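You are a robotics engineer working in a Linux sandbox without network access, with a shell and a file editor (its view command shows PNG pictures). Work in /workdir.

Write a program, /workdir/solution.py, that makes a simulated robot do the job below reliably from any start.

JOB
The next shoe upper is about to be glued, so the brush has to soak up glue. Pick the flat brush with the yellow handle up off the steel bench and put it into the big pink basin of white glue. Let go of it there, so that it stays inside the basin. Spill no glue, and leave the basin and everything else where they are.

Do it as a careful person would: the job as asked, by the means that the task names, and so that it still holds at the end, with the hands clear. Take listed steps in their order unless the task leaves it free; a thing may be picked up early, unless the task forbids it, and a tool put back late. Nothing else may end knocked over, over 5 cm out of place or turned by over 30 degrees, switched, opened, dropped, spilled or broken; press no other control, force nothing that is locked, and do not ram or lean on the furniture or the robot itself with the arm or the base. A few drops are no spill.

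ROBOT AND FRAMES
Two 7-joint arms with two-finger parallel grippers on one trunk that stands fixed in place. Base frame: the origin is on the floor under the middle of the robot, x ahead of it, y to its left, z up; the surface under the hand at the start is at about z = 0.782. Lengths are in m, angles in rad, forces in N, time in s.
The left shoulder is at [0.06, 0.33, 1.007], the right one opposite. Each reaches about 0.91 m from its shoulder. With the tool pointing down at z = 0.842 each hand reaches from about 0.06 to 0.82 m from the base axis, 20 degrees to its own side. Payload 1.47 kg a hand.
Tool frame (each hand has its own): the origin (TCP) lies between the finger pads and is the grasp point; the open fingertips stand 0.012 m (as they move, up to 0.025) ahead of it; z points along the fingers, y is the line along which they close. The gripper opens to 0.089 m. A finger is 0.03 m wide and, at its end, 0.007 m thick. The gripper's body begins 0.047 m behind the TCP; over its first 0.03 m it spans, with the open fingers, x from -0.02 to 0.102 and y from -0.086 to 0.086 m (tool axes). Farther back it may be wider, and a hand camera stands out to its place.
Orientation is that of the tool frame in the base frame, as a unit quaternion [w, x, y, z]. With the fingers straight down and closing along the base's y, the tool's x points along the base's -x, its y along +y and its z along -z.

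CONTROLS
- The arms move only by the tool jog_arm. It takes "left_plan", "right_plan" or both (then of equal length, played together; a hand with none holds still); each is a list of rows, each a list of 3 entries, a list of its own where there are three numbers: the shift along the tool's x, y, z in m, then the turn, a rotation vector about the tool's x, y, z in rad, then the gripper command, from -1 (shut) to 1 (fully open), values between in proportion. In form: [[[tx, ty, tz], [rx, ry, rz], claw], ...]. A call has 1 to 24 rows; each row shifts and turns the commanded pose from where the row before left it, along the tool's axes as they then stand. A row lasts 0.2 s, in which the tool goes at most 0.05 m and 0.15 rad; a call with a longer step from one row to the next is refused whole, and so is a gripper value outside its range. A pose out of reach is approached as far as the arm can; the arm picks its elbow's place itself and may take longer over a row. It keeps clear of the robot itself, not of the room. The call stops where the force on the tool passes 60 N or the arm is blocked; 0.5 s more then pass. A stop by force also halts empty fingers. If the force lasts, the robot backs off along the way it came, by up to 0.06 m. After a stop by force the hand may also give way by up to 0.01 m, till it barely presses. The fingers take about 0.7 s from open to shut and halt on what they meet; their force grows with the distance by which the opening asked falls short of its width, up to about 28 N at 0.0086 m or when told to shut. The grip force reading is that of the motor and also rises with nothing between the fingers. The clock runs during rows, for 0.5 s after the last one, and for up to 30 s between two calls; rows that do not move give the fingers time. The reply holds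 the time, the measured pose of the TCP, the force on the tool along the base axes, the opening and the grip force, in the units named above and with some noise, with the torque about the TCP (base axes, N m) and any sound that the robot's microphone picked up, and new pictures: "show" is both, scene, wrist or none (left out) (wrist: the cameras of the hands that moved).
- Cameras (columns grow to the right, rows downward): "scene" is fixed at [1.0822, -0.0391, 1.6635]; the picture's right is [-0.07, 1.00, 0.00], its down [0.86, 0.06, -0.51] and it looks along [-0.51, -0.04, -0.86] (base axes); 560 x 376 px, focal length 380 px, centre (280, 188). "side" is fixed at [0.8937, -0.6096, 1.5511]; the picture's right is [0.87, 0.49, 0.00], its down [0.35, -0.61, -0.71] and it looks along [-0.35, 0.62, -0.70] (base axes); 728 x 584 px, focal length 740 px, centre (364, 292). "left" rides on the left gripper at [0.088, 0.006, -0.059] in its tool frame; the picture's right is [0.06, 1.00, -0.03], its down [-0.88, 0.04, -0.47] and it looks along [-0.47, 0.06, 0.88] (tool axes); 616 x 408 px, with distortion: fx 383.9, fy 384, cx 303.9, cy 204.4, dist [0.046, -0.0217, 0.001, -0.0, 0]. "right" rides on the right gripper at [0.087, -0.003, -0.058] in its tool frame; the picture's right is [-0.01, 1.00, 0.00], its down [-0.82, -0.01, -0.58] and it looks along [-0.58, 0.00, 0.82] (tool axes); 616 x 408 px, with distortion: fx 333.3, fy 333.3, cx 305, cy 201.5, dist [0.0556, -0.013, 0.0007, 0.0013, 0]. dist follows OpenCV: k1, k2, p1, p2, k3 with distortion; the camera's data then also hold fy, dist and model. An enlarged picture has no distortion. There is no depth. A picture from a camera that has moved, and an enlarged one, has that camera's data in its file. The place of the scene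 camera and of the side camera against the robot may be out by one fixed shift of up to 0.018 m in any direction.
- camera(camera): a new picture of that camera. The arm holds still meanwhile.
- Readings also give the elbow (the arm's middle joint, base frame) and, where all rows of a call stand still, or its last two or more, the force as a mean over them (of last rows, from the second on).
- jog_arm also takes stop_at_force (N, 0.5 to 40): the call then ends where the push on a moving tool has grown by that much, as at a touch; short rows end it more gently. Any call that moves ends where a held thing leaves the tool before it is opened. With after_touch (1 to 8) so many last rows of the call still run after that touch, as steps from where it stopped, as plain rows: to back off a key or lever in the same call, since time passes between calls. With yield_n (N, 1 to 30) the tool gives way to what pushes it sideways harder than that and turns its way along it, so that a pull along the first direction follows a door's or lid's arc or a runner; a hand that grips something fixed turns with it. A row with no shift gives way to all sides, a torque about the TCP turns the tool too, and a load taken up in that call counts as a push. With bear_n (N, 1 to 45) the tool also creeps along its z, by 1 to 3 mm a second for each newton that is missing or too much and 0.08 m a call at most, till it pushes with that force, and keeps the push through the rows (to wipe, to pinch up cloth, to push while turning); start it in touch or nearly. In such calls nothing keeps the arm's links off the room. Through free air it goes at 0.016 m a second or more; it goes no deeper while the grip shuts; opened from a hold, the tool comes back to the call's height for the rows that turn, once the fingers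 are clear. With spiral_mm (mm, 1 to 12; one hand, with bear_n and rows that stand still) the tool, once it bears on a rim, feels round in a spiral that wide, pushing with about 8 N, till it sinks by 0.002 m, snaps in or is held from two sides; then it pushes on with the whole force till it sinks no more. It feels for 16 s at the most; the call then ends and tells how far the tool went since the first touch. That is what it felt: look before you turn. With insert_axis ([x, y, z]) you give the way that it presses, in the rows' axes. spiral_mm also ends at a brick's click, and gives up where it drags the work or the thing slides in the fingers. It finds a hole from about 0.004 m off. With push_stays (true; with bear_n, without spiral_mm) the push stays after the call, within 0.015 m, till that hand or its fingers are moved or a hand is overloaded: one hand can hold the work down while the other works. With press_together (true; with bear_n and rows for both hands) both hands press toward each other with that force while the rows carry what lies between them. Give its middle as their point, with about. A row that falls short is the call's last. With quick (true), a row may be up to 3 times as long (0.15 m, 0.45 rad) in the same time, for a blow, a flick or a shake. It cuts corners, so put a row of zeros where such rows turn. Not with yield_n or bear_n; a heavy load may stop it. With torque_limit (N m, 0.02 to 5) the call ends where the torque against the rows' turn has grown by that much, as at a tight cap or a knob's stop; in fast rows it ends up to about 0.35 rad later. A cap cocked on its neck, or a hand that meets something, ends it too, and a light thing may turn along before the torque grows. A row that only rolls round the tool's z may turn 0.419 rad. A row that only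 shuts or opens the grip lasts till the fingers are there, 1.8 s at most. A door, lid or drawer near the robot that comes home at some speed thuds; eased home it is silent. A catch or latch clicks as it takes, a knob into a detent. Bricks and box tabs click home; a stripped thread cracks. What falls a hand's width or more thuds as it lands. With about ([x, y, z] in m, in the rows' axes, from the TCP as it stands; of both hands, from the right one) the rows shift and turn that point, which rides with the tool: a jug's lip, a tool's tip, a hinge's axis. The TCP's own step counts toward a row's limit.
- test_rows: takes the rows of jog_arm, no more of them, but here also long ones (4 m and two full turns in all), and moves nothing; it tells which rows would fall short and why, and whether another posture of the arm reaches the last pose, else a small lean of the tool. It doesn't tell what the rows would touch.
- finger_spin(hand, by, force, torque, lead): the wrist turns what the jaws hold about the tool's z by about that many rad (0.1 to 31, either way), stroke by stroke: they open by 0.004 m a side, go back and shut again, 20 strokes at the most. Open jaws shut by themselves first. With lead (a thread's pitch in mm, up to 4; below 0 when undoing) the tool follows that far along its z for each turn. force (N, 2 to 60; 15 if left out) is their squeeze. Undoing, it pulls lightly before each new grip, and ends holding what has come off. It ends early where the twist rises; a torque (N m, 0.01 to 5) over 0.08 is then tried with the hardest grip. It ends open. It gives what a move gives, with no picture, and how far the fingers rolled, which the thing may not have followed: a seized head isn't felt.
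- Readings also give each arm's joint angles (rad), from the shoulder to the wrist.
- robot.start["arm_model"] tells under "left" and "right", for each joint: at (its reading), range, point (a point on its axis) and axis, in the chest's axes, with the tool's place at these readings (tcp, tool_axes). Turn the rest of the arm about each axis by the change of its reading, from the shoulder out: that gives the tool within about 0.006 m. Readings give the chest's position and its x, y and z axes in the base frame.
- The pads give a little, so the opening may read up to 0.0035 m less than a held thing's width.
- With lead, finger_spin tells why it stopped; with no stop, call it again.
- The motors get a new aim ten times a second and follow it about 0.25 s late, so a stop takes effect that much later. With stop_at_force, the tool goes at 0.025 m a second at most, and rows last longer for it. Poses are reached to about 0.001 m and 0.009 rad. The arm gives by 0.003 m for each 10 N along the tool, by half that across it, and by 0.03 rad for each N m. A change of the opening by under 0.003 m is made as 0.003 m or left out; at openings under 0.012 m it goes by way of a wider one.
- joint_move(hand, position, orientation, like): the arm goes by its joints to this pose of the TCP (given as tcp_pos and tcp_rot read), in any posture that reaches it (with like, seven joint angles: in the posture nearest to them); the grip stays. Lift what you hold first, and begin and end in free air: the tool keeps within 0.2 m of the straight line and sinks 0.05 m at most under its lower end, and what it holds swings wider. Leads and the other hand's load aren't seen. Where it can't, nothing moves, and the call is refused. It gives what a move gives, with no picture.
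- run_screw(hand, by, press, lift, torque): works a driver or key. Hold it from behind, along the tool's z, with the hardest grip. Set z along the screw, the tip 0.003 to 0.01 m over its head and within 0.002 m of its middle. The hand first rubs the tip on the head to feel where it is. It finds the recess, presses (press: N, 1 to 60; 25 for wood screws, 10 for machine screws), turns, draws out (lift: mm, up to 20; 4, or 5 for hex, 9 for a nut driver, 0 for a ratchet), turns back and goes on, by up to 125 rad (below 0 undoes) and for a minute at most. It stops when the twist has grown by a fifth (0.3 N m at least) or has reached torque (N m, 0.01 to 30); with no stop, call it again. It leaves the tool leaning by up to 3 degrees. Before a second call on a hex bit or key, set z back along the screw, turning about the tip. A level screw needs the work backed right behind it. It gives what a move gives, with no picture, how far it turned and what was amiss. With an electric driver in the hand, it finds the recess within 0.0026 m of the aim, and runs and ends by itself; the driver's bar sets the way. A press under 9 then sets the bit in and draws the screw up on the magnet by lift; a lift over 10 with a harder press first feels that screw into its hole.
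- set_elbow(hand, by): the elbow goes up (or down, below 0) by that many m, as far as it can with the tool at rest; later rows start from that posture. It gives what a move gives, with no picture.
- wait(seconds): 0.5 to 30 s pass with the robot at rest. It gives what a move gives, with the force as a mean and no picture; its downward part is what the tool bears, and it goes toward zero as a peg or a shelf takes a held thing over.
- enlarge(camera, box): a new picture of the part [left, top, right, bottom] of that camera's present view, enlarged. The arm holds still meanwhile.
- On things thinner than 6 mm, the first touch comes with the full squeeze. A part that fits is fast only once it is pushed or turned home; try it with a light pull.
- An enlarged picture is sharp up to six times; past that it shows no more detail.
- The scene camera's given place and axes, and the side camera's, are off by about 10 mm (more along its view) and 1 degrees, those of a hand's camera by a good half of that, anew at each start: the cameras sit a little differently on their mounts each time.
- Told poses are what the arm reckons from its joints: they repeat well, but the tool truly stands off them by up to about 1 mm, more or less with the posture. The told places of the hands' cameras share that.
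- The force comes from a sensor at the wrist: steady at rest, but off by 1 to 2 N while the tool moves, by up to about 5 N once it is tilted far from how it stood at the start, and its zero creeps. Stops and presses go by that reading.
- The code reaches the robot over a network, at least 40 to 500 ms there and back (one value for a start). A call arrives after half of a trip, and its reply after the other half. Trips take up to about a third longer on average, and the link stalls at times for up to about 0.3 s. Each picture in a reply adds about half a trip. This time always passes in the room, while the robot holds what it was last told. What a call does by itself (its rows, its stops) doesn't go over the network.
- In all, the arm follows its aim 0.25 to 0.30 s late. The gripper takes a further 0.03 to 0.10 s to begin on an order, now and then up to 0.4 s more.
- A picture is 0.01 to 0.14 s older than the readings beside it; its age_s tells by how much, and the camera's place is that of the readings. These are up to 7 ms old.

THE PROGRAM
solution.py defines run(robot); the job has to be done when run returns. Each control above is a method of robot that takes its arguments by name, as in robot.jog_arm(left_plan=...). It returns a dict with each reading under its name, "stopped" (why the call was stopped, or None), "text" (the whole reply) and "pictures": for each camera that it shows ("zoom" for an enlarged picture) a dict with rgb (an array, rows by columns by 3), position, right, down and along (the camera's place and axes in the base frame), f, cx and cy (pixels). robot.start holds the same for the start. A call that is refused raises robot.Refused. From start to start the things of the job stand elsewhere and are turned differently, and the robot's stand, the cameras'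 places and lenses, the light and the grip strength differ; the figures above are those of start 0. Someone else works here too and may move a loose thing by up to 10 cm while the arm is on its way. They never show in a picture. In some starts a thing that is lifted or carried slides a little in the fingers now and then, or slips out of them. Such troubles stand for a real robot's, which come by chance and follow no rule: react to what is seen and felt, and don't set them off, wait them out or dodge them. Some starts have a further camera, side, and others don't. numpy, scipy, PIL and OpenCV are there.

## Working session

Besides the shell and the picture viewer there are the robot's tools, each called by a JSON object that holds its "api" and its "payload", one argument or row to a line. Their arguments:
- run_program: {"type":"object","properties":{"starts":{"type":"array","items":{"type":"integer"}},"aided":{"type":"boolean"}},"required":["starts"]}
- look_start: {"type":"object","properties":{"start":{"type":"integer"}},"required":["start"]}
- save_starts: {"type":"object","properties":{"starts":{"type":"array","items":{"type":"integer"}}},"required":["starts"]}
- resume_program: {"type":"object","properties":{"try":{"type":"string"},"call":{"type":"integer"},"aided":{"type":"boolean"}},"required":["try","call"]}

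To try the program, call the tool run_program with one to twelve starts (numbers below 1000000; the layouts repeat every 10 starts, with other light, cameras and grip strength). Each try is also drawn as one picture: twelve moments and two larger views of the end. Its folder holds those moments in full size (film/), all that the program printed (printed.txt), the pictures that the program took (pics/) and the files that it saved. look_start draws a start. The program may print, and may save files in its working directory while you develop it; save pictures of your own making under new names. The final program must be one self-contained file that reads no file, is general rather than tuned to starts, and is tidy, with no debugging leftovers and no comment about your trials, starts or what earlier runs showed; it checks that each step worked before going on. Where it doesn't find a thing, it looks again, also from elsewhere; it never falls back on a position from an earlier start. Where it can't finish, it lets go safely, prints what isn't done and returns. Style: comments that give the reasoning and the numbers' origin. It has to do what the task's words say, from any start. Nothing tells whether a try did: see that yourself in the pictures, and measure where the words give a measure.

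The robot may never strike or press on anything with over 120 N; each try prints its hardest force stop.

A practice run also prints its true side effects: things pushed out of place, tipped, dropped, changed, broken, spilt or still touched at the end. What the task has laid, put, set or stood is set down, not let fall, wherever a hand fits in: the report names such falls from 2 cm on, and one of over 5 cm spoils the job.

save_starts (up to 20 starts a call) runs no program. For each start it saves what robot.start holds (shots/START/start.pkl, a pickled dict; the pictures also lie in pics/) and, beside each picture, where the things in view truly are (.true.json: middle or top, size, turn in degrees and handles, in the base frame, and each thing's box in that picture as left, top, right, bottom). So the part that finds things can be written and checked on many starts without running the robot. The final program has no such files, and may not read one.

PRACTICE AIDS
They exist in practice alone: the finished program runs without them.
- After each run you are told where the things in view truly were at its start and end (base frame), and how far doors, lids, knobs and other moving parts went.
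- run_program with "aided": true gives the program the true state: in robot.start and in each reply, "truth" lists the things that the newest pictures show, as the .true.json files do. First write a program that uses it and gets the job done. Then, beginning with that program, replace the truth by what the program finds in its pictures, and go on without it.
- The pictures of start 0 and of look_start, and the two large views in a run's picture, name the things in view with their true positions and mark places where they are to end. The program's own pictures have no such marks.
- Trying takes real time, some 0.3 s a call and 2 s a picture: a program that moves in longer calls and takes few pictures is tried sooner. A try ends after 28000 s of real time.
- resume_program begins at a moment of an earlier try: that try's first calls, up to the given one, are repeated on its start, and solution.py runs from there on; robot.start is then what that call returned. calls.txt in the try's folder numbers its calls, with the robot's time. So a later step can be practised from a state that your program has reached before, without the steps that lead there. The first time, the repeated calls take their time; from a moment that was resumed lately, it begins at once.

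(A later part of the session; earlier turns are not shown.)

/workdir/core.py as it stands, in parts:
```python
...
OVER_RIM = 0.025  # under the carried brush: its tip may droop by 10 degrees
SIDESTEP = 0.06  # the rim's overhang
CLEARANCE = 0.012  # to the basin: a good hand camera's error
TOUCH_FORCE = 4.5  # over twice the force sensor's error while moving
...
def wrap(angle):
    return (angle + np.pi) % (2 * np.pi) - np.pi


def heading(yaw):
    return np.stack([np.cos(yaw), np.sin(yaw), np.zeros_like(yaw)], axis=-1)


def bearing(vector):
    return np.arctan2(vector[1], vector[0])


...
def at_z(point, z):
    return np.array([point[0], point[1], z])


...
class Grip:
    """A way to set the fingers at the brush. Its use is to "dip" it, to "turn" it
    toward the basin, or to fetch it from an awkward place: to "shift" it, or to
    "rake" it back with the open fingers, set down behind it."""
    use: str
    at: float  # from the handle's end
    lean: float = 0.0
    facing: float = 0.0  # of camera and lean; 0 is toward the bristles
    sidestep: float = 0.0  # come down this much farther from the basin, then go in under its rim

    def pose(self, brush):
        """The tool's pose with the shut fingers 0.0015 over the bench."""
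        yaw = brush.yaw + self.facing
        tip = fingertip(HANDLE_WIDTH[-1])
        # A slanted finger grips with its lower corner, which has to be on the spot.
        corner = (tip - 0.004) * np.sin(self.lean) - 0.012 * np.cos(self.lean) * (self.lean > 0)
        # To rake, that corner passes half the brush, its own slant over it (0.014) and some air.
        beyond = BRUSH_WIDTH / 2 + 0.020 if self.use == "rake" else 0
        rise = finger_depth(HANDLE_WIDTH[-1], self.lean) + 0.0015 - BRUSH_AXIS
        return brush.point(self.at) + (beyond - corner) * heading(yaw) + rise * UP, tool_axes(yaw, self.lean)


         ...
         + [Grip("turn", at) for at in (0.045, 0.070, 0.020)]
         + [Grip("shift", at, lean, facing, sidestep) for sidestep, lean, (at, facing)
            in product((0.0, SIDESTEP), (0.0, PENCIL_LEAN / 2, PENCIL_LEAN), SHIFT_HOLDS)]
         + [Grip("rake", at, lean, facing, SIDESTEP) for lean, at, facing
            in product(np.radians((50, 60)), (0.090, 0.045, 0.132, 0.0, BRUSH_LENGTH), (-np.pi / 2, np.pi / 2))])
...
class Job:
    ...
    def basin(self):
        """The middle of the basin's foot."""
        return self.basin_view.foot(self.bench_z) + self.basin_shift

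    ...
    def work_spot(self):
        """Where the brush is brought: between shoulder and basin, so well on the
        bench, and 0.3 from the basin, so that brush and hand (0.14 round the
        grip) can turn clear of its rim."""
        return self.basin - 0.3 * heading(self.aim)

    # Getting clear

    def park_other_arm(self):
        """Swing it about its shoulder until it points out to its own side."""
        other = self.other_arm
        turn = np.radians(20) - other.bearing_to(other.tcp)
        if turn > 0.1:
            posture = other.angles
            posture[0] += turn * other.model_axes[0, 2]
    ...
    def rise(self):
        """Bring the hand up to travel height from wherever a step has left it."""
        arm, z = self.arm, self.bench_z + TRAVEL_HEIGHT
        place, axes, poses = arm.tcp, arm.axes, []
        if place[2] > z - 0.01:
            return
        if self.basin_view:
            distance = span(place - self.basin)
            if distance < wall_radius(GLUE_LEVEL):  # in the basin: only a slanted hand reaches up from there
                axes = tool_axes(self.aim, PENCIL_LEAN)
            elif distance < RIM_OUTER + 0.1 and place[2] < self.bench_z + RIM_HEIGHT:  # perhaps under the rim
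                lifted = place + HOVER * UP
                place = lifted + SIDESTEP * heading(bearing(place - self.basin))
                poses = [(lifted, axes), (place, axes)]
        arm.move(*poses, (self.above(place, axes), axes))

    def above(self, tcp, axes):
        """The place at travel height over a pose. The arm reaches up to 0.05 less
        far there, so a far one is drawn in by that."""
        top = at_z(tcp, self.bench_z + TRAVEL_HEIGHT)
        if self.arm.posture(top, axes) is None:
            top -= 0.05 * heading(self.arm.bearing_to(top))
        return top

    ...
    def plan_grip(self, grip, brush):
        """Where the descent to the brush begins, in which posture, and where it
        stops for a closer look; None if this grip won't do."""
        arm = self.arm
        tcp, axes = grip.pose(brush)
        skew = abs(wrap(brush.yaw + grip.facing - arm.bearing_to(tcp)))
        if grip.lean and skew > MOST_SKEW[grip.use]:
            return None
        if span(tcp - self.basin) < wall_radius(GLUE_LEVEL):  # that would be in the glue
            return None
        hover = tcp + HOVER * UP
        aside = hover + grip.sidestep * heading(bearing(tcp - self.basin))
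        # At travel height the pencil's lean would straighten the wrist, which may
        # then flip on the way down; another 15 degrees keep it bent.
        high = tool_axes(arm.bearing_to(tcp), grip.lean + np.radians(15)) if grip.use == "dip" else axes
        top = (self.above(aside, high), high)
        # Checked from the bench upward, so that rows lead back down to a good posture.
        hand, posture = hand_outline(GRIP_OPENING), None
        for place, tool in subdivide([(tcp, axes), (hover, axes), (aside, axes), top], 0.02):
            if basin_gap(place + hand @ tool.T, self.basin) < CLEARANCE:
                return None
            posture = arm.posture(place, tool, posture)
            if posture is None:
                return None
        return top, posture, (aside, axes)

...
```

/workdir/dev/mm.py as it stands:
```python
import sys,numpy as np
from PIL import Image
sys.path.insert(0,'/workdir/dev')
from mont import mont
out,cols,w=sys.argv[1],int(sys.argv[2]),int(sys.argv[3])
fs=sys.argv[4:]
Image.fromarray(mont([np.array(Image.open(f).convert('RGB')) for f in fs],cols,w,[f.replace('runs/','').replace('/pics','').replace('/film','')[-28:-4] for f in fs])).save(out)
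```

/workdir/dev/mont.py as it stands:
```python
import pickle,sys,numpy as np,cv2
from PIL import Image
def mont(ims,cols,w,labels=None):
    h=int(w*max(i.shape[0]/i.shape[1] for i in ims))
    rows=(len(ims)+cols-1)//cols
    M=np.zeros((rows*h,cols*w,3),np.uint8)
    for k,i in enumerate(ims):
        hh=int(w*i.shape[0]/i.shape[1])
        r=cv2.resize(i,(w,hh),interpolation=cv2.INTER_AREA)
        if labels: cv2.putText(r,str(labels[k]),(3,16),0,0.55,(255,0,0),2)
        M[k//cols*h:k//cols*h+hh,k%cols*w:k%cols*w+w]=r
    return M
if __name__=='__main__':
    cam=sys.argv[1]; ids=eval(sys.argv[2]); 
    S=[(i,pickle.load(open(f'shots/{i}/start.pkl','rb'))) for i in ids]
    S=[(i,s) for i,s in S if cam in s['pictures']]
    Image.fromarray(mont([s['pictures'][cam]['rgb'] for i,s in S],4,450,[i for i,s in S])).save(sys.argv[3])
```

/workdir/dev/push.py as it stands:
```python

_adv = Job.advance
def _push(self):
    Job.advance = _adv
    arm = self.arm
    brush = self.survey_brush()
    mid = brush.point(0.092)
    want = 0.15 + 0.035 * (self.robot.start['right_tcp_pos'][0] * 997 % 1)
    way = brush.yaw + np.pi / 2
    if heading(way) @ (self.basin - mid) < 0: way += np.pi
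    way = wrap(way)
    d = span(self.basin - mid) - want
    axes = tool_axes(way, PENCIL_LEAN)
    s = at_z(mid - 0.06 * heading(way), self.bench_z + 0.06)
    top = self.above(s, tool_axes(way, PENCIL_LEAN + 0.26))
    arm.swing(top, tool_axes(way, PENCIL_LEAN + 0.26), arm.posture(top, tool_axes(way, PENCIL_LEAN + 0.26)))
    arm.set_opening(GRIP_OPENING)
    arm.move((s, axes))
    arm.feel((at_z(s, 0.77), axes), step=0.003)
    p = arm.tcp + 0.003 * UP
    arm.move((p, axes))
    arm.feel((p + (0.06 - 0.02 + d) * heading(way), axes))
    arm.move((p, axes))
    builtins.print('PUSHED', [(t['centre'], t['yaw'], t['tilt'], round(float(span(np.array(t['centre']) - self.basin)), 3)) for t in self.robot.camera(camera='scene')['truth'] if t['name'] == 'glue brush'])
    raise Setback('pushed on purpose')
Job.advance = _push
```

View /workdir/runs/014_start222/film.png

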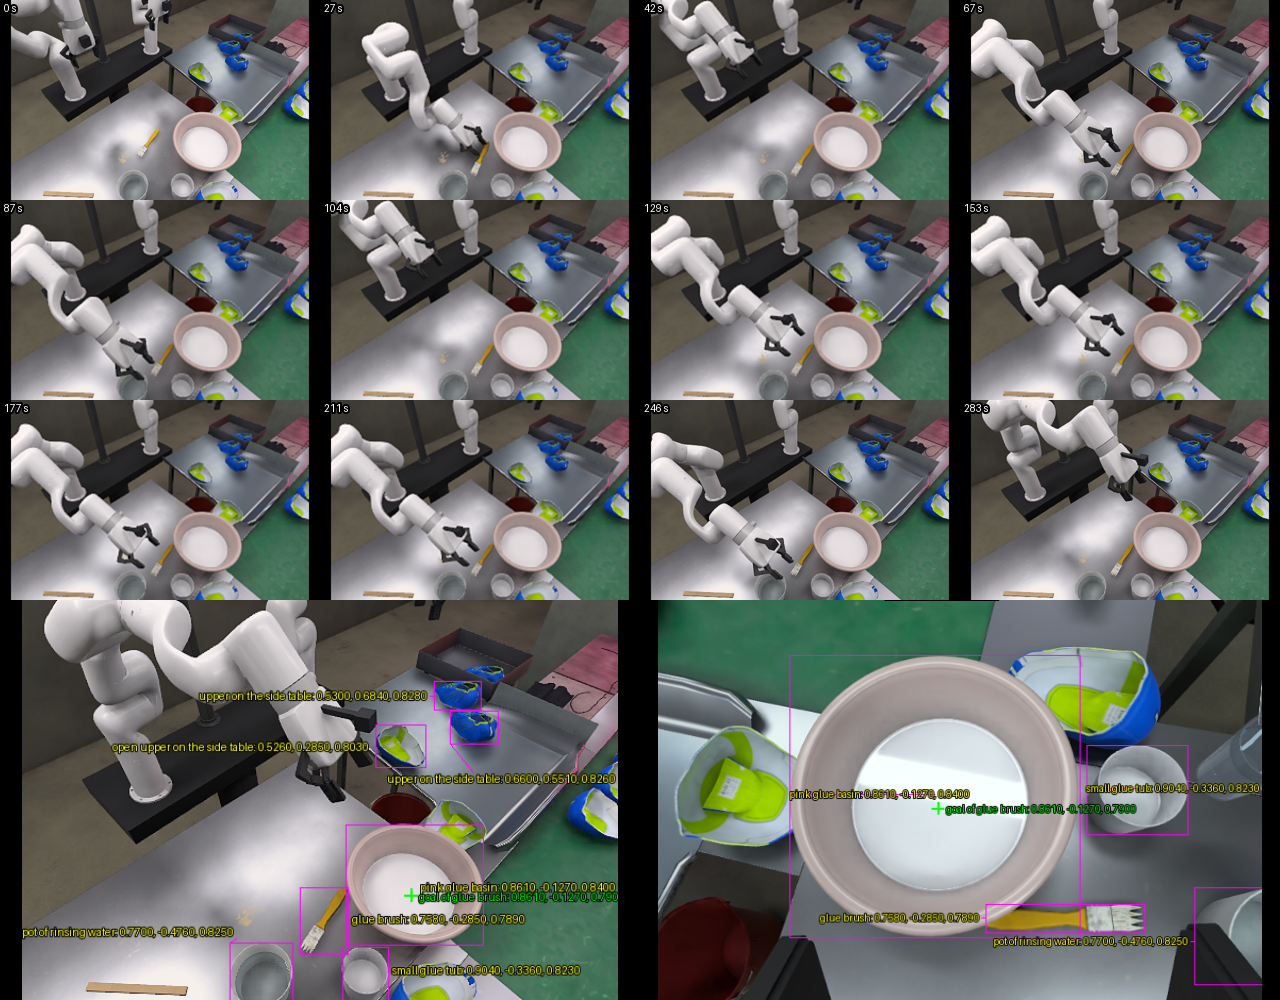

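```bash
cd /workdir && grep -B3 AGAIN runs/014_start219/log.txt | cut -c1-120 | head -30; grep -B3 AGAIN runs/014_start222/log.txt | cut -c1-120 | head; ls runs/014_start222/pics | grep right.png | tr '\n' ' '; python3 dev/mm.py /tmp/a.png 2 1232 runs/014_start219/pics/029_right.png runs/014_start219/pics/037_right.png runs/014_start219/pics/065_right.png runs/014_start222/pics/086_right.png; cat dev/cover.py
```

```text
SHIFT [array([-0.0003, -0.0003,  0.    ]), array([-0., -0.,  0.])]
  30 jog_arm 47.7 [0.6282, 0.1876, 0.8727] [-0.1, 0.0, 0.5] 0.056 [1.054, 0.827, -0.361, 1.611, 0.127, -0.105, 0.237] 
  31 jog_arm 49.7 [0.6286, 0.1883, 0.8382] [0.0, -0.1, 0.7] 0.056 [1.042, 0.902, -0.347, 1.59, 0.134, -0.157, 0.248] 
AGAIN 0.6996358119745842 [-0.0067  0.0013  0.    ] 0.06744803853002468
--
SHIFT [array([-0.0001,  0.0001,  0.    ]), array([-0.    , -0.0002,  0.    ])]
  45 jog_arm 69.3 [0.629, 0.1882, 0.8734] [0.1, 0.0, 0.6] 0.056 [1.054, 0.829, -0.365, 1.606, 0.115, -0.098, 0.251] 
  46 jog_arm 71.3 [0.6294, 0.1886, 0.8377] [-0.3, 0.0, 0.8] 0.056 [1.042, 0.906, -0.351, 1.585, 0.124, -0.152, 0.26] 
AGAIN 0.7039282856110793 [-0.0081  0.0034  0.    ] 0.07371322688410942
--
SHIFT [array([-0.0002, -0.0001,  0.    ]), array([-0.    ,  0.0002,  0.    ])]
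  60 jog_arm 92.2 [0.6072, 0.227, 0.8726] [-0.2, -0.1, 0.6] 0.056 [1.178, 0.888, -0.461, 1.531, 0.145, -0.037, 0.328] 
  61 jog_arm 94.2 [0.6068, 0.2277, 0.8377] [0.0, 0.0, 0.4] 0.056 [1.168, 0.962, -0.449, 1.511, 0.154, -0.087, 0.344] 
AGAIN 0.582545728337059 [-0.0145 -0.0006  0.    ] -0.49593224891047605
--
SHIFT [array([-0.0002, -0.0005,  0.    ]), array([-0.0001,  0.    ,  0.    ])]
  75 jog_arm 115.1 [0.6082, 0.2286, 0.8737] [-0.1, -0.3, 0.6] 0.056 [1.176, 0.892, -0.463, 1.522, 0.131, -0.03, 0.344] 
  76 jog_arm 117.1 [0.6077, 0.2287, 0.8383] [0.0, -0.1, 0.9] 0.056 [1.166, 0.965, -0.452, 1.504, 0.141, -0.08, 0.358] 
AGAIN 0.5181333342907242 [-0.0136  0.0233  0.    ] 0.08600029903846762
--
SHIFT [array([-0.0001,  0.0004,  0.    ]), array([-0.0001,  0.    ,  0.    ])]
  90 jog_arm 137.0 [0.6253, 0.1856, 0.8762] [0.0, -0.4, 0.7] 0.056 [1.08, 0.874, -0.34, 1.669, 0.337, -0.377, 0.065] 
  91 jog_arm 139.2 [0.6252, 0.1849, 0.8376] [-0.2, 0.0, 0.8] 0.056 [1.054, 0.962, -0.312, 1.635, 0.332, -0.435, 0.08] 
AGAIN 0.6974531848729747 [-0.0057  0.0043  0.    ] 0.05494001835885509
--
SHIFT [array([-0.0001,  0.0005,  0.    ]), array([ 0., -0.,  0.])]
  105 jog_arm 161.1 [0.6236, 0.184, 0.8759] [-0.4, -0.4, 0.8] 0.056 [1.096, 0.871, -0.354, 1.677, 0.349, -0.374, 0.061] 
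  106 jog_arm 163.3 [0.6239, 0.1838, 0.8376] [-0.1, -0.2, 1.0] 0.056 [1.058, 0.953, -0.312, 1.646, 0.328, -0.435, 0.079]
AGAIN 0.6989515128852495 [-0.0052  0.0032  0.    ] 0.0770726111487301
--
SHIFT [array([-0.0001,  0.    ,  0.    ]), array([ 0.0001, -0.    ,  0.    ])]
  84 jog_arm 136.8 [0.7545, -0.3343, 0.8752] [-0.3, -0.2, 0.1] 0.0562 [-0.445, 0.723, 0.356, 1.976, -0.449, -0.52, -0.01
  85 jog_arm 139.1 [0.7552, -0.334, 0.837] [-0.2, -0.1, -0.1] 0.0562 [-0.415, 0.82, 0.323, 1.939, -0.443, -0.581, -0.051
AGAIN 0.7868060172015818 [-0.0063  0.0102  0.    ] -0.01395414311516685
--
SHIFT [array([-0.    , -0.0004,  0.    ]), array([ 0.0001, -0.    ,  0.    ])]
  99 jog_arm 160.7 [0.7541, -0.3342, 0.8756] [-0.2, -0.3, 0.1] 0.0562 [-0.457, 0.723, 0.368, 1.976, -0.456, -0.517, -0.0
  100 jog_arm 163.0 [0.7544, -0.3342, 0.8371] [-0.5, -0.3, 0.0] 0.0562 [-0.417, 0.819, 0.326, 1.944, -0.433, -0.583, -0.
AGAIN 0.788602118147273 [-0.0061  0.0108  0.    ] -0.022441804783951635
000_right.png 006_right.png 009_right.png 027_right.png 030_right.png 042_right.png 045_right.png 058_right.png 061_right.png 075_right.png 078_right.png 091_right.png 093_right.png 102_right.png 108_right.png 110_right.png 119_right.png 125_right.png 127_right.png 141_right.png 143_right.png 157_right.png 159_right.png 171_right.png 173_right.png 185_right.png 187_right.png 199_right.png import sys,pickle,time,collections; sys.path.insert(0,'.')
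import numpy as np, core
from core import *
np.set_printoptions(suppress=True,precision=3,linewidth=170)
class R: start=pickle.load(open('shots/1/start.pkl','rb'))
class V:
    glue_level=0.048
    def __init__(s,c): s.c=c
    def foot(s,z): return at_z(s.c,z)
L=[((.506,-.178,139),(.832,-.035)),((.541,-.003,23),(.887,-.073)),((.652,-.27,-78),(.861,-.127)),((.557,-.215,138),(.842,-.127)),((.605,-.329,28),(.81,-.106)),((.531,-.153,169),(.841,-.087)),((.63,-.196,102),(.856,-.056)),((.633,-.046,106),(.87,.005)),((.549,.021,-80),(.896,.004)),((.599,.044,-64),(.827,-.012))]
TUB=[(285,125),(288,93),(342,138),(327,128),(315,130),(311,127),(287,102),(276,96),(260,82),(284,135)]
TUB=[np.array([1.05-r*.002,.2-c*.002,0]) for c,r in TUB]
j=Job(R); rng=np.random.default_rng(0)
def tryit(c,yaw,k):
    j.basin_view=V(L[k][1]); b=Brush(at_z(c,0.788)-0.0885*heading(yaw),yaw)
    if span(brush_outline(b.end,heading(yaw))-j.basin).min()<0.088: return 'x',1,None
    try: g,(way,post,_)=j.choose_grip(b)
    except Setback: return None,1,None
    t,a=g.pose(b); P=t+hand_outline(GRIP_OPENING)@a.T
    return g,np.hypot(np.maximum(span(P-TUB[k])-.062,0),np.maximum(P[:,2]-.782-.085,0)).min(),post
for mode in('moved','fallen','spot'):
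  t=time.time(); C=collections.Counter(); Q=[]
  for k in range(300):
    b,B=L[k%10]; j.basin_view=V(B)
    if mode=='moved': c=np.array(b[:2])+rng.uniform(0.05,0.1)*heading(rng.uniform(0,7))[:2]; yaw=np.radians(b[2])
    elif mode=='fallen': c=(j.basin-rng.uniform(.12,.28)*heading(j.aim+rng.normal()*.15))[:2]; yaw=j.aim+rng.normal()*.8
    else: yaw=j.aim+rng.normal()*.2; c=(j.work_spot+.044*heading(yaw))[:2]+rng.normal(size=2)*.01
    g,tub,post=tryit(c,yaw,k%10)
    if g=='x': continue
    C[(g.use,g.at,round(float(g.lean),1),round(g.facing),g.sidestep) if g else None]+=1
    if g and g.use=='dip': Q.append(post)
    if not g: print('none',k%10,c.round(2),round(np.degrees(wrap(yaw-j.aim))),span(c-B).round(3))
    if tub<0.015: print('tub',k%10,c.round(2),g,tub)
  print(mode,C,time.time()-t,np.percentile(abs(np.array(Q)[:,[2,4]]),[50,90,100],axis=0).T.ravel())
class H: end=np.array([-0.035,0,-0.0075]); along=np.array([np.cos(PENCIL_LEAN),0,np.sin(PENCIL_LEAN)]); lean=PENCIL_LEAN
j.arm.reading=dict(j.arm.reading); j.arm.reading['right_tcp_pos']=[0,0,0.95]
for D in(0.78,0.87,0.89,0.9,0.91,0.92,0.93,0.94,0.95,0.96):
    j.basin_view=V(j.arm.shoulder+D*heading(0.33)); print(D,end=' ')
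    try:
        o,r=j.plan_dip(H); print('   path gap',min(basin_gap(p+hand_outline(RELEASE_OPENING)@a.T,j.basin) for p,a in subdivide([o,r],.005)),min(basin_gap(brush_outline(p+a@H.end,a@H.along),j.basin) for p,a in subdivide([o,r],.005)))
    except Setback as e: print(e)Traceback (most recent call last):
  File "/workdir/dev/mm.py", line 7, in <module>
    Image.fromarray(mont([np.array(Image.open(f).convert('RGB')) for f in fs],cols,w,[f.replace('runs/','').replace('/pics','').replace('/film','')[-28:-4] for f in fs])).save(out)
                                   ~~~~~~~~~~^^^
    fp = builtins.open(filename, "rb")
FileNotFoundError: [Errno 2] No such file or directory: 'runs/014_start219/pics/065_right.png'
```

```bash
cd /workdir && python3 dev/mm.py /tmp/a.png 2 616 runs/014_start219/pics/029_right.png runs/014_start219/pics/037_right.png runs/014_start219/pics/026_right.png runs/014_start222/pics/102_right.png
```

```text
(no output)
```

View /tmp/a.png

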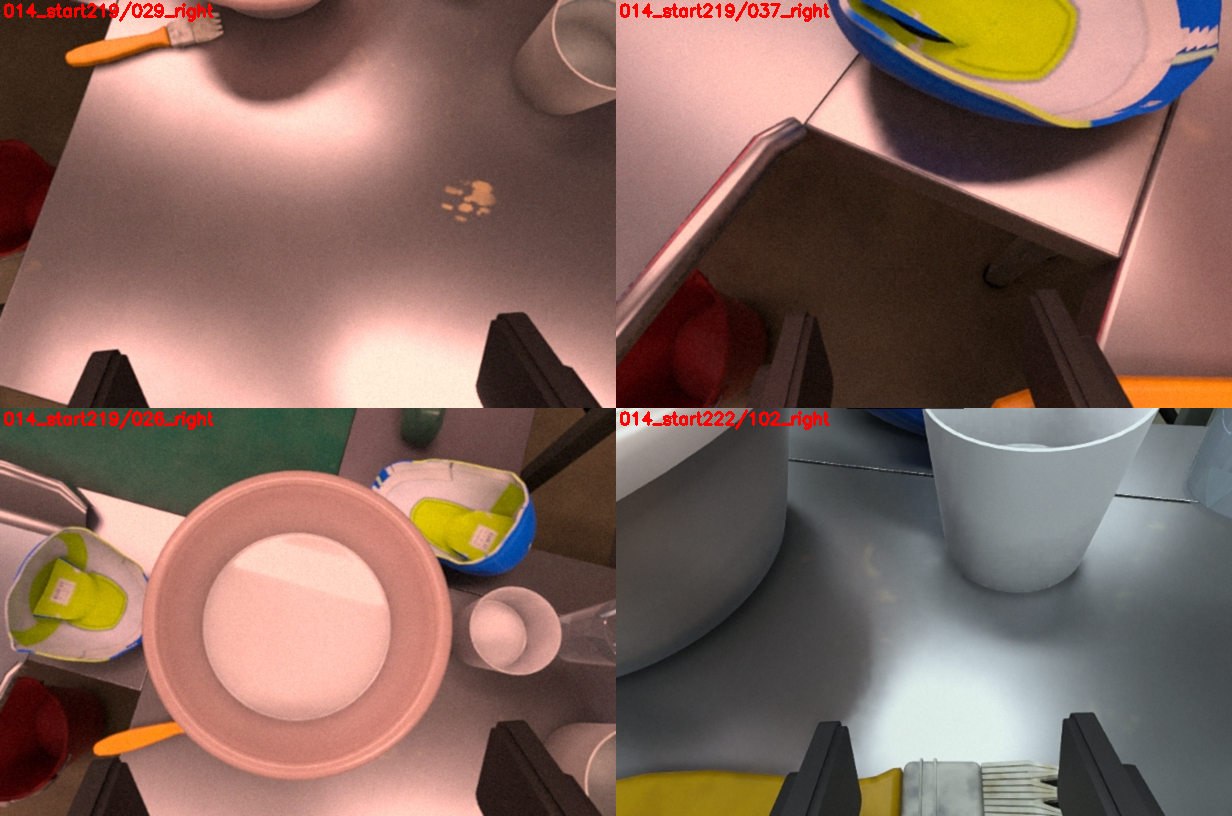

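```bash
cd /workdir && cp core.py dev/core_v13.py && python3 - <<'EOF'
import re
s=open('core.py').read()
def rep(a,b):
    global s
    assert s.count(a)==1,(a,s.count(a))
    s=s.replace(a,b)
rep('SIDESTEP = 0.06  # the rim\'s overhang\n','RUN_UP = 0.06  # the rim\'s overhang\n')
rep('    sidestep: float = 0.0  # come down this much farther from the basin, then go in under its rim\n',
    '    run_up: float = 0.0  # come down this much nearer to the robot, then go in under the rim\n')
rep('''[Grip("shift", at, lean, facing, sidestep) for sidestep, lean, (at, facing)
            in product((0.0, SIDESTEP), ''','''[Grip("shift", at, lean, facing, run_up) for run_up, lean, (at, facing)
            in product((0.0, RUN_UP), ''')
rep('[Grip("rake", at, lean, facing, SIDESTEP) for','[Grip("rake", at, lean, facing, RUN_UP) for')
rep('''        return self.basin - 0.3 * heading(self.aim)

    # Getting clear
''','''        return self.basin - 0.3 * heading(self.aim)

    # Getting clear

    def drawn_back(self, place):
        """This place moved straight back until it is abreast of the work spot. That
        way leads out from under the rim and away from what stands beside the basin."""
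        forward = heading(self.aim)
        return place - max((place - self.work_spot) @ forward, 0) * forward
''')
rep('''                place = lifted + SIDESTEP * heading(bearing(place - self.basin))
''','''                place = self.drawn_back(lifted)
''')
rep('''        aside = hover + grip.sidestep * heading(bearing(tcp - self.basin))
''','''        low = hover - grip.run_up * heading(self.aim)
''')
rep('top = (self.above(aside, high), high)','top = (self.above(low, high), high)')
rep('(hover, axes), (aside, axes), top]','(hover, axes), (low, axes), top]')
rep('return top, posture, (aside, axes)','return top, posture, (low, axes)')
rep('''        arm = self.arm
        axes, forward = arm.axes, heading(self.aim)
        start, spot = (at_z(place, self.pick_z + 0.012) for place in (arm.tcp, self.work_spot))
        # Straight back first: that leads away from the basin and what stands beside it.
        corner = start - max((start - spot) @ forward, 0) * forward
        poses = [(start, axes), (corner, axes), (spot, axes)]
''','''        arm, axes = self.arm, self.arm.axes
        start, spot = (at_z(place, self.pick_z + 0.012) for place in (arm.tcp, self.work_spot))
        poses = [(start, axes), (self.drawn_back(start), axes), (spot, axes)]
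''')
open('core.py','w').write(s)
for f in ('dev/cover.py','dev/wrap.py'):
    t=open(f).read().replace('sidestep','run_up'); open(f,'w').write(t)
EOF
grep -n -i sidestep core.py; python3 dev/cover.py 2>&1 | grep -v DIP | cut -c1-900; grep -l "rinsing" -r shots --include=*.json | head -3
```

```text
tub 6 [ 0.72 -0.17] Grip(use='shift', at=0.015, lean=0.0, facing=3.141592653589793, run_up=0.0) 0.01411482806108636
moved Counter({('turn', 0.045, 0.0, 0, 0.0): 193, ('dip', 0.038, 0.9, 0, 0.0): 43, ('turn', 0.07, 0.0, 0, 0.0): 12, ('shift', 0.132, 0.0, 3, 0.0): 9, ('shift', 0.132, 0.4, 3, 0.0): 7, ('shift', 0.015, 0.0, 3, 0.0): 6, ('rake', 0.045, 0.9, 2, 0.06): 6, ('rake', 0.09, 0.9, -2, 0.06): 5, ('turn', 0.02, 0.0, 0, 0.0): 5, ('shift', 0.015, 0.4, 0, 0.0): 3, ('rake', 0.132, 0.9, 2, 0.06): 2, ('rake', 0.177, 0.9, -2, 0.06): 2, ('rake', 0.0, 0.9, 2, 0.06): 2, ('shift', 0.132, 0.9, 3, 0.06): 2, ('shift', 0.015, 0.0, 0, 0.0): 1, ('shift', 0.015, 0.9, 0, 0.0): 1, ('shift', 0.09, 0.0, 3, 0.0): 1}) 18.837769746780396 [0.313 0.595 0.85  0.057 0.174 0.637]
none 0 [ 0.72 -0.07] 97 0.122
none 0 [ 0.71 -0.06] -88 0.123
tub 1 [ 0.78 -0.17] Grip(use='rake', at=0.0, lean=np.float64(0.8726646259971648), facing=-1.5707963267948966, run_up=0.06) 0.0
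none 3 [ 0.73 -0.19] -65 0.125
none 9 [ 0.7  -0.06] 80 0.133
fallen Counter({('dip', 0.038, 0.9, 0, 0.0): 94, ('turn', 0.045, 0.0, 0, 0.0): 65, ('shift', 0.015, 0.0, 3, 0.0): 17, ('shift', 0.045, 0.0, 3, 0.0): 14, ('turn', 0.02, 0.0, 0, 0.0): 12, ('shift', 0.015, 0.9, 0, 0.0): 12, ('shift', 0.045, 0.9, 0, 0.06): 6, ('shift', 0.132, 0.4, 3, 0.0): 4, None: 4, ('shift', 0.015, 0.4, 0, 0.0): 3, ('shift', 0.015, 0.9, 0, 0.06): 3, ('rake', 0.132, 0.9, 2, 0.06): 1, ('rake', 0.177, 0.9, 2, 0.06): 1, ('rake', 0.045, 0.9, 2, 0.06): 1, ('rake', 0.0, 0.9, -2, 0.06): 1, ('rake', 0.177, 1.0, -2, 0.06): 1, ('rake', 0.132, 0.9, -2, 0.06): 1}) 14.891648530960083 [0.261 0.595 0.921 0.029 0.134 0.304]
spot Counter({('dip', 0.038, 0.9, 0, 0.0): 297, ('turn', 0.045, 0.0, 0, 0.0): 3}) 8.147777557373047 [0.143 0.346 0.603 0.014 0.053 0.139]
   path gap 0.025143988377883838 0.01533171154052228
   path gap 0.025143988377883838 0.015331711540522291
   path gap 0.020488476334491544 0.011804620527287282
   path gap 0.016974987381464923 0.01203558163527283
   path gap 0.01958970147018809 0.013443194462561599
   path gap 0.014747824399140703 0.010498680117488024
   path gap 0.01775215680406485 0.014447629482141292
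   path gap 0.013621474390688806 0.009179549310507372
   path gap 0.014722650221631418 0.009964273324703333
0.96 the basin is out of reach
```

```bash
cd /workdir && sed -n '/^GRIP Grip(use=.rake/,/^GRIP Grip(use=.shift/p' runs/014_start212/log.txt | cut -c1-220 | head -40;  sed -n '/^GRIP Grip(use=.rake/,/^GRIP Grip(use=.shift/p' runs/014_start217/log.txt | cut -c1-220 | head -40
```

```text
GRIP Grip(use='rake', at=0.132, lean=np.float64(0.8726646259971648), facing=1.5707963267948966, sidestep=0.06) Brush(end=array([ 0.7004, -0.1563,  0.788 ]), yaw=np.float64(-1.2474137482753214)) [ 0.8584 -0.1262  0.782 ] 
  26 joint_move 42.4 [0.7351, -0.3242, 0.9924] [2.0, 0.2, 0.2] 0.0887 [-0.934, 0.508, 0.965, 1.988, -0.307, 0.049, -0.229] 
  27 jog_arm 44.2 [0.735, -0.3241, 0.9923] [1.9, 0.1, 0.1] 0.056 [-0.934, 0.506, 0.965, 1.988, -0.307, 0.047, -0.229] 
SHIFT [array([ 0.0001, -0.0001,  0.    ]), array([ 0.    , -0.0002,  0.    ])]
  30 jog_arm 50.5 [0.7353, -0.324, 0.873] [2.2, 0.2, 0.3] 0.056 [-0.684, 0.686, 0.658, 2.018, -0.349, -0.216, -0.264] 
  31 jog_arm 52.6 [0.7353, -0.3237, 0.8377] [2.1, 0.3, 0.3] 0.056 [-0.623, 0.757, 0.588, 2.004, -0.346, -0.284, -0.286] 
AGAIN 0.9778892246801586 [ 0.0036 -0.0031  0.    ] 0.0029710127667805786
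  33 jog_arm 56.2 [0.7704, -0.2765, 0.8379] [2.2, 0.2, 0.2] 0.056 [-0.403, 0.796, 0.476, 1.859, -0.244, -0.251, -0.264] 
  34 jog_arm 60.4 [0.771, -0.2767, 0.8084] [2.0, 0.0, 1.0] 0.056 [-0.379, 0.866, 0.449, 1.833, -0.25, -0.297, -0.278] stopped in row 18 (right hand): the force on the tool changed by as mu
  35 jog_arm 61.3 [0.7703, -0.2756, 0.8112] [2.0, 0.2, 0.3] 0.056 [-0.377, 0.857, 0.449, 1.84, -0.246, -0.295, -0.276] 
TOOK Brush(end=array([ 0.7039, -0.1594,  0.7899]), yaw=np.float64(-1.2444427355085408)) 0.7838854368350239 [ 0.8581 -0.1265  0.7839]
  36 jog_arm 64.3 [0.7234, -0.2882, 0.8115] [2.1, 0.4, 0.7] 0.056 [-0.457, 0.763, 0.469, 2.044, -0.278, -0.393, -0.265] stopped in row 12 (right hand): the force on the tool changed by as mu
      truth [('glue brus', [0.692, -0.251, 0.789], -77.0, 0), ('pink glue', [0.861, -0.127, 0.84], -93.0, 0)]
Setback: the hand met something on its way
  37 jog_arm 67.0 [0.6848, -0.3342, 0.9939] [2.1, 0.3, 0.4] 0.056 [-1.269, 0.478, 1.234, 2.168, -0.482, 0.024, -0.112] 
  38 jog_arm 68.7 [0.6849, -0.3333, 0.9934] [1.9, 0.4, 0.4] 0.0887 [-1.267, 0.48, 1.232, 2.169, -0.483, 0.021, -0.112] 
  41 joint_move 72.0 [0.7574, -0.1893, 1.1622] [1.9, 0.1, 0.4] 0.0887 [0.18, 0.333, 0.019, 1.358, 0.016, 0.754, -0.037] 
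  43 joint_move 74.6 [0.447, -0.2515, 1.1154] [1.5, 0.3, 0.2] 0.0887 [0.209, -0.798, -0.017, 2.573, 0.031, 0.67, -0.073] 
GRIP Grip(use='shift', at=0.132, lean=0.0, facing=3.141592653589793, sidestep=0.0) Brush(end=array([ 0.6663, -0.1632,  0.7899]), yaw=np.float64(-1.3393289990898365)) [ 0.8581 -0.1266  0.7839] 0.0485829064982725
GRIP Grip(use='rake', at=0.0, lean=np.float64(0.8726646259971648), facing=-1.5707963267948966, sidestep=0.06) Brush(end=array([ 0.7256, -0.1118,  0.788 ]), yaw=np.float64(1.7957524204413087)) [0.8719 0.0055 0.782 ] 0.048
  25 joint_move 38.2 [0.7067, -0.147, 0.9923] [0.5, 0.3, 0.1] 0.0888 [0.497, 0.293, -0.227, 2.046, 0.023, -0.059, 0.066] 
  26 jog_arm 39.9 [0.7063, -0.1466, 0.9921] [0.6, 0.8, 0.2] 0.056 [0.499, 0.293, -0.227, 2.047, 0.023, -0.061, 0.066] 
SHIFT [array([-0.0003, -0.0001,  0.    ]), array([-0.0001,  0.0002,  0.    ])]
  29 jog_arm 46.0 [0.7063, -0.1467, 0.872] [0.9, 1.0, 0.0] 0.056 [0.415, 0.546, -0.14, 2.077, 0.019, -0.344, 0.073] 
  30 jog_arm 48.0 [0.7066, -0.1466, 0.8387] [1.0, 1.1, 0.3] 0.056 [0.405, 0.634, -0.129, 2.059, 0.021, -0.415, 0.08] 
AGAIN 0.9355687733112991 [-0.0043  0.0106  0.    ] 0.017007171698820045
  32 jog_arm 52.0 [0.7477, -0.096, 0.8387] [0.6, 0.9, 0.2] 0.056 [0.494, 0.759, -0.168, 1.817, 0.091, -0.291, 0.089] 
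  33 jog_arm 56.6 [0.7473, -0.0951, 0.8092] [0.7, 1.1, 0.9] 0.056 [0.494, 0.834, -0.162, 1.796, 0.098, -0.351, 0.094] stopped in row 20 (right hand): the force on the tool changed by as mu
  34 jog_arm 57.4 [0.7461, -0.0956, 0.8119] [0.6, 0.8, 0.4] 0.056 [0.478, 0.819, -0.148, 1.801, 0.082, -0.335, 0.089] 
TOOK Brush(end=array([ 0.7222, -0.101 ,  0.7907]), yaw=np.float64(1.8127595921401287)) 0.7846854368350239 [0.871  0.005  0.7847]
  35 jog_arm 62.1 [0.6539, -0.1332, 0.8135] [0.8, 0.9, 0.3] 0.056 [0.496, 0.611, -0.15, 2.222, 0.08, -0.541, 0.075] 
      truth [('glue brus', [0.676, -0.029, 0.79], 59.0, 0), ('pink glue', [0.87, 0.005, 0.841], -83.0, 0)]
  36 jog_arm 64.3 [0.6538, -0.1336, 0.9945] [0.8, 0.9, 0.2] 0.056 [0.946, 0.18, -0.6, 2.218, 0.202, -0.082, -0.059] 
  37 jog_arm 65.9 [0.6537, -0.1334, 0.9946] [0.6, 0.8, 0.2] 0.0888 [0.948, 0.18, -0.602, 2.218, 0.202, -0.082, -0.059] 
  40 joint_move 69.2 [0.7874, -0.0414, 1.1711] [0.8, 0.3, 0.1] 0.0888 [0.384, 0.75, -0.035, 0.675, 0.07, 1.019, -0.07] 
  42 joint_move 72.2 [0.5222, -0.1743, 1.1259] [0.2, 0.5, 0.6] 0.0888 [0.367, -0.447, -0.049, 2.321, 0.051, 0.567, -0.106] 
GRIP Grip(use='shift', at=0.015, lean=0.0, facing=0.0, sidestep=0.0) Brush(end=array([ 0.6311, -0.1041,  0.7907]), yaw=np.float64(1.0347578521295713)) [0.871  0.0041 0.7847] 0.048725678311116565
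```

```bash
cd /workdir && cat core.py dev/wrap.py dev/push.py > solution.py
```

```text
(no output)
```

{"api": "run_program", "payload": {
  "starts": [217,219,212,227,229,222,237,239,216,218],
  "aided": true
}}

```text
start 217: the program ran to its end; ended at 160 s after 103 calls; force stops 0; side effects: none; picture: runs/015_start217/film.png
truly, at the start (base frame, m): glue brush middle [0.633, -0.046, 0.79], turned 106.0 degrees; pink glue basin middle [0.87, 0.005, 0.841], turned -83.0 degrees; open upper on the side table middle [0.471, 0.357, 0.804]
truly, at the end (base frame, m): glue brush middle [0.862, 0.0, 0.833], turned 35.0 degrees; pink glue basin middle [0.87, 0.005, 0.841], turned -83.0 degrees; open upper on the side table middle [0.471, 0.357, 0.804]; upper on the side table middle [0.559, 0.641, 0.827]; upper on the side table middle [0.409, 0.75, 0.829]
PUSHED [([0.655, 0.052, 0.79], 133.0, 0, 0.222)]
Setback: pushed on purpose; GRIP shift 0.132 0.4 3.1 0.0; GRIP turn 0.045 0.0 0.0 0.0; GRIP dip 0.038 0.9 0.0 0.0; Done: the brush lies in the basin's glue.;

start 219: the program ran to its end; ended at 157 s after 101 calls; force stops 0; side effects: none; picture: runs/015_start219/film.png
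truly, at the start (base frame, m): glue brush middle [0.599, 0.044, 0.794], turned -64.0 degrees; pink glue basin middle [0.827, -0.012, 0.846], turned -89.0 degrees; open upper on the side table middle [0.461, 0.373, 0.809]
truly, at the end (base frame, m): glue brush middle [0.823, -0.017, 0.838], turned 22.0 degrees; pink glue basin middle [0.827, -0.012, 0.846], turned -89.0 degrees; open upper on the side table middle [0.461, 0.373, 0.809]
PUSHED [([0.674, 0.087, 0.794], -63.0, 0, 0.181)]
Setback: pushed on purpose; GRIP rake 0.045 0.9 1.6 0.06; GRIP turn 0.02 0.0 0.0 0.0; GRIP dip 0.038 0.9 0.0 0.0; Done: the brush lies in the basin's glue.;

start 212: the program ran to its end; ended at 205 s after 121 calls; force stops 0; side effects: none; picture: runs/015_start212/film.png
truly, at the start (base frame, m): glue brush middle [0.652, -0.27, 0.789], turned -78.0 degrees; pink glue basin middle [0.861, -0.127, 0.84], turned -93.0 degrees; open upper on the side table middle [0.526, 0.285, 0.803]
truly, at the end (base frame, m): glue brush middle [0.853, -0.131, 0.832], turned 24.0 degrees; pink glue basin middle [0.861, -0.127, 0.84], turned -93.0 degrees; upper on the side table middle [0.66, 0.551, 0.826]; upper on the side table middle [0.53, 0.684, 0.828]; open upper on the side table middle [0.526, 0.285, 0.803]
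PUSHED [([0.732, -0.245, 0.789], -77.0, 0, 0.174)]
Setback: pushed on purpose; GRIP rake 0.132 0.9 1.6 0.06; GRIP turn 0.07 0.0 0.0 0.0; Setback: the brush slipped out of the fingers; GRIP turn 0.045 0.0 0.0 0.0; GRIP dip 0.038 0.9 0.0 0.0; Done: the brush lies in the basin's glue.;

start 227: the program ran to its end; ended at 77 s after 40 calls; force stops 0; side effects: none; picture: runs/015_start227/film.png
truly, at the start (base frame, m): glue brush middle [0.633, -0.046, 0.79], turned 106.0 degrees; pink glue basin middle [0.87, 0.005, 0.841], turned -83.0 degrees
truly, at the end (base frame, m): glue brush middle [0.728, -0.018, 0.79], turned 104.0 degrees; pink glue basin middle [0.87, 0.005, 0.841], turned -83.0 degrees; open upper on the side table middle [0.471, 0.357, 0.804]
PUSHED [([0.728, -0.018, 0.79], 104.0, 0, 0.144)]
Setback: pushed on purpose; Setback: the brush lies where the hand cannot take it; Setback: the brush lies where the hand cannot take it; Setback: the brush lies where the hand cannot take it; Not done: the brush was not seen in the basin (the brush lies where the hand cannot take it).;

start 229: the program ran to its end; ended at 162 s after 81 calls; force stops 0; side effects: none; picture: runs/015_start229/film.png
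truly, at the start (base frame, m): glue brush middle [0.599, 0.044, 0.794], turned -64.0 degrees; pink glue basin middle [0.827, -0.012, 0.846], turned -89.0 degrees
truly, at the end (base frame, m): glue brush middle [0.817, -0.015, 0.838], turned 17.0 degrees; pink glue basin middle [0.827, -0.012, 0.846], turned -89.0 degrees; open upper on the side table middle [0.461, 0.373, 0.809]
PUSHED [([0.515, -0.009, 0.794], -70.0, 0, 0.314)]
Setback: pushed on purpose; GRIP turn 0.045 0.0 0.0 0.0; GRIP dip 0.038 0.9 0.0 0.0; Done: the brush lies in the basin's glue.;

start 222: the program ran to its end; ended at 237 s after 146 calls; force stops 0; side effects: none; picture: runs/015_start222/film.png
truly, at the start (base frame, m): glue brush middle [0.652, -0.27, 0.789], turned -78.0 degrees; pink glue basin middle [0.861, -0.127, 0.84], turned -93.0 degrees; open upper on the side table middle [0.526, 0.285, 0.803]
truly, at the end (base frame, m): glue brush middle [0.86, -0.118, 0.832], turned 1.0 degrees; pink glue basin middle [0.861, -0.127, 0.84], turned -93.0 degrees; upper on the side table middle [0.53, 0.684, 0.828]; open upper on the side table middle [0.526, 0.285, 0.803]; upper on the side table middle [0.66, 0.551, 0.826]
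PUSHED [([0.731, -0.205, 0.789], -46.0, 0, 0.151)]
Setback: pushed on purpose; GRIP shift 0.015 0.9 0.0 0.06; GRIP turn 0.045 0.0 0.0 0.0; Setback: the brush slipped out of the fingers; GRIP turn 0.045 0.0 0.0 0.0; GRIP dip 0.038 0.9 0.0 0.0; Setback: the brush slipped out of the fingers; GRIP dip 0.038 0.9 0.0 0.0; Done: the brush lies in the basin's glue.;

start 237: the program ran to its end; ended at 213 s after 120 calls; force stops 0; side effects: none; picture: runs/015_start237/film.png
truly, at the start (base frame, m): glue brush middle [0.633, -0.046, 0.79], turned 106.0 degrees; pink glue basin middle [0.87, 0.005, 0.841], turned -83.0 degrees
truly, at the end (base frame, m): glue brush middle [0.863, -0.001, 0.833], turned 29.0 degrees; pink glue basin middle [0.87, 0.005, 0.841], turned -83.0 degrees; open upper on the side table middle [0.471, 0.357, 0.804]; upper on the side table middle [0.559, 0.641, 0.827]
PUSHED [([0.704, -0.033, 0.79], 104.0, 0, 0.168)]
Setback: pushed on purpose; GRIP rake 0.132 0.9 -1.6 0.06; GRIP turn 0.045 0.0 0.0 0.0; Setback: the brush slipped out of the fingers; GRIP turn 0.045 0.0 0.0 0.0; GRIP dip 0.038 0.9 0.0 0.0; HELD 0.97 [ 0.004   0.001  -0.0005] 3.9 -1.8; Done: the brush lies in the basin's glue.;

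start 239: the program ran to its end; ended at 171 s after 105 calls; force stops 0; side effects: none; picture: runs/015_start239/film.png
truly, at the start (base frame, m): glue brush middle [0.599, 0.044, 0.794], turned -64.0 degrees; pink glue basin middle [0.827, -0.012, 0.846], turned -89.0 degrees; open upper on the side table middle [0.461, 0.373, 0.809]
truly, at the end (base frame, m): glue brush middle [0.816, -0.004, 0.838], turned 15.0 degrees; pink glue basin middle [0.827, -0.012, 0.846], turned -89.0 degrees; open upper on the side table middle [0.461, 0.373, 0.809]
PUSHED [([0.545, 0.039, 0.794], -70.0, 0, 0.286)]
Setback: pushed on purpose; GRIP turn 0.045 0.0 0.0 0.0; GRIP dip 0.038 0.9 0.0 0.0; Setback: the brush slipped out of the fingers; GRIP dip 0.038 0.9 0.0 0.0; Done: the brush lies in the basin's glue.;

start 216: the program ran to its end; ended at 217 s after 142 calls; force stops 0; side effects: none; picture: runs/015_start216/film.png
truly, at the start (base frame, m): glue brush middle [0.63, -0.196, 0.781], turned 102.0 degrees; pink glue basin middle [0.856, -0.056, 0.832], turned -90.0 degrees; open upper on the side table middle [0.498, 0.337, 0.795]
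truly, at the end (base frame, m): glue brush middle [0.854, -0.055, 0.825], turned 20.0 degrees; pink glue basin middle [0.856, -0.056, 0.832], turned -90.0 degrees; open upper on the side table middle [0.498, 0.337, 0.795]; upper on the side table middle [0.617, 0.61, 0.819]; upper on the side table middle [0.479, 0.735, 0.82]
PUSHED [([0.735, -0.179, 0.781], 93.0, 0, 0.175)]
Setback: pushed on purpose; GRIP shift 0.015 0.0 3.1 0.0; Setback: the brush slipped out of the fingers; GRIP turn 0.045 0.0 0.0 0.0; Setback: the brush slipped out of the fingers; GRIP turn 0.045 0.0 0.0 0.0; Setback: the brush slipped out of the fingers; GRIP turn 0.07 0.0 0.0 0.0; GRIP dip 0.038 0.9 0.0 0.0; HELD 0.99 [ 0.0024 -0.0004 -0.0031] 3.1 0.9; Done: the brush lies in the basin's glue.;

start 218: the program ran to its end; ended at 170 s after 102 calls; force stops 0; side effects: none; picture: runs/015_start218/film.png
truly, at the start (base frame, m): glue brush middle [0.549, 0.021, 0.784], turned -80.0 degrees; pink glue basin middle [0.896, 0.004, 0.836], turned -84.0 degrees
truly, at the end (base frame, m): glue brush middle [0.896, -0.013, 0.828], turned 27.0 degrees; pink glue basin middle [0.896, 0.004, 0.836], turned -84.0 degrees; open upper on the side table middle [0.498, 0.356, 0.799]
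PUSHED [([0.724, 0.055, 0.784], -79.0, 0, 0.17)]
Setback: pushed on purpose; GRIP rake 0.09 0.9 1.6 0.06; GRIP turn 0.045 0.0 0.0 0.0; GRIP dip 0.038 0.9 0.0 0.0; Done: the brush lies in the basin's glue.;
```

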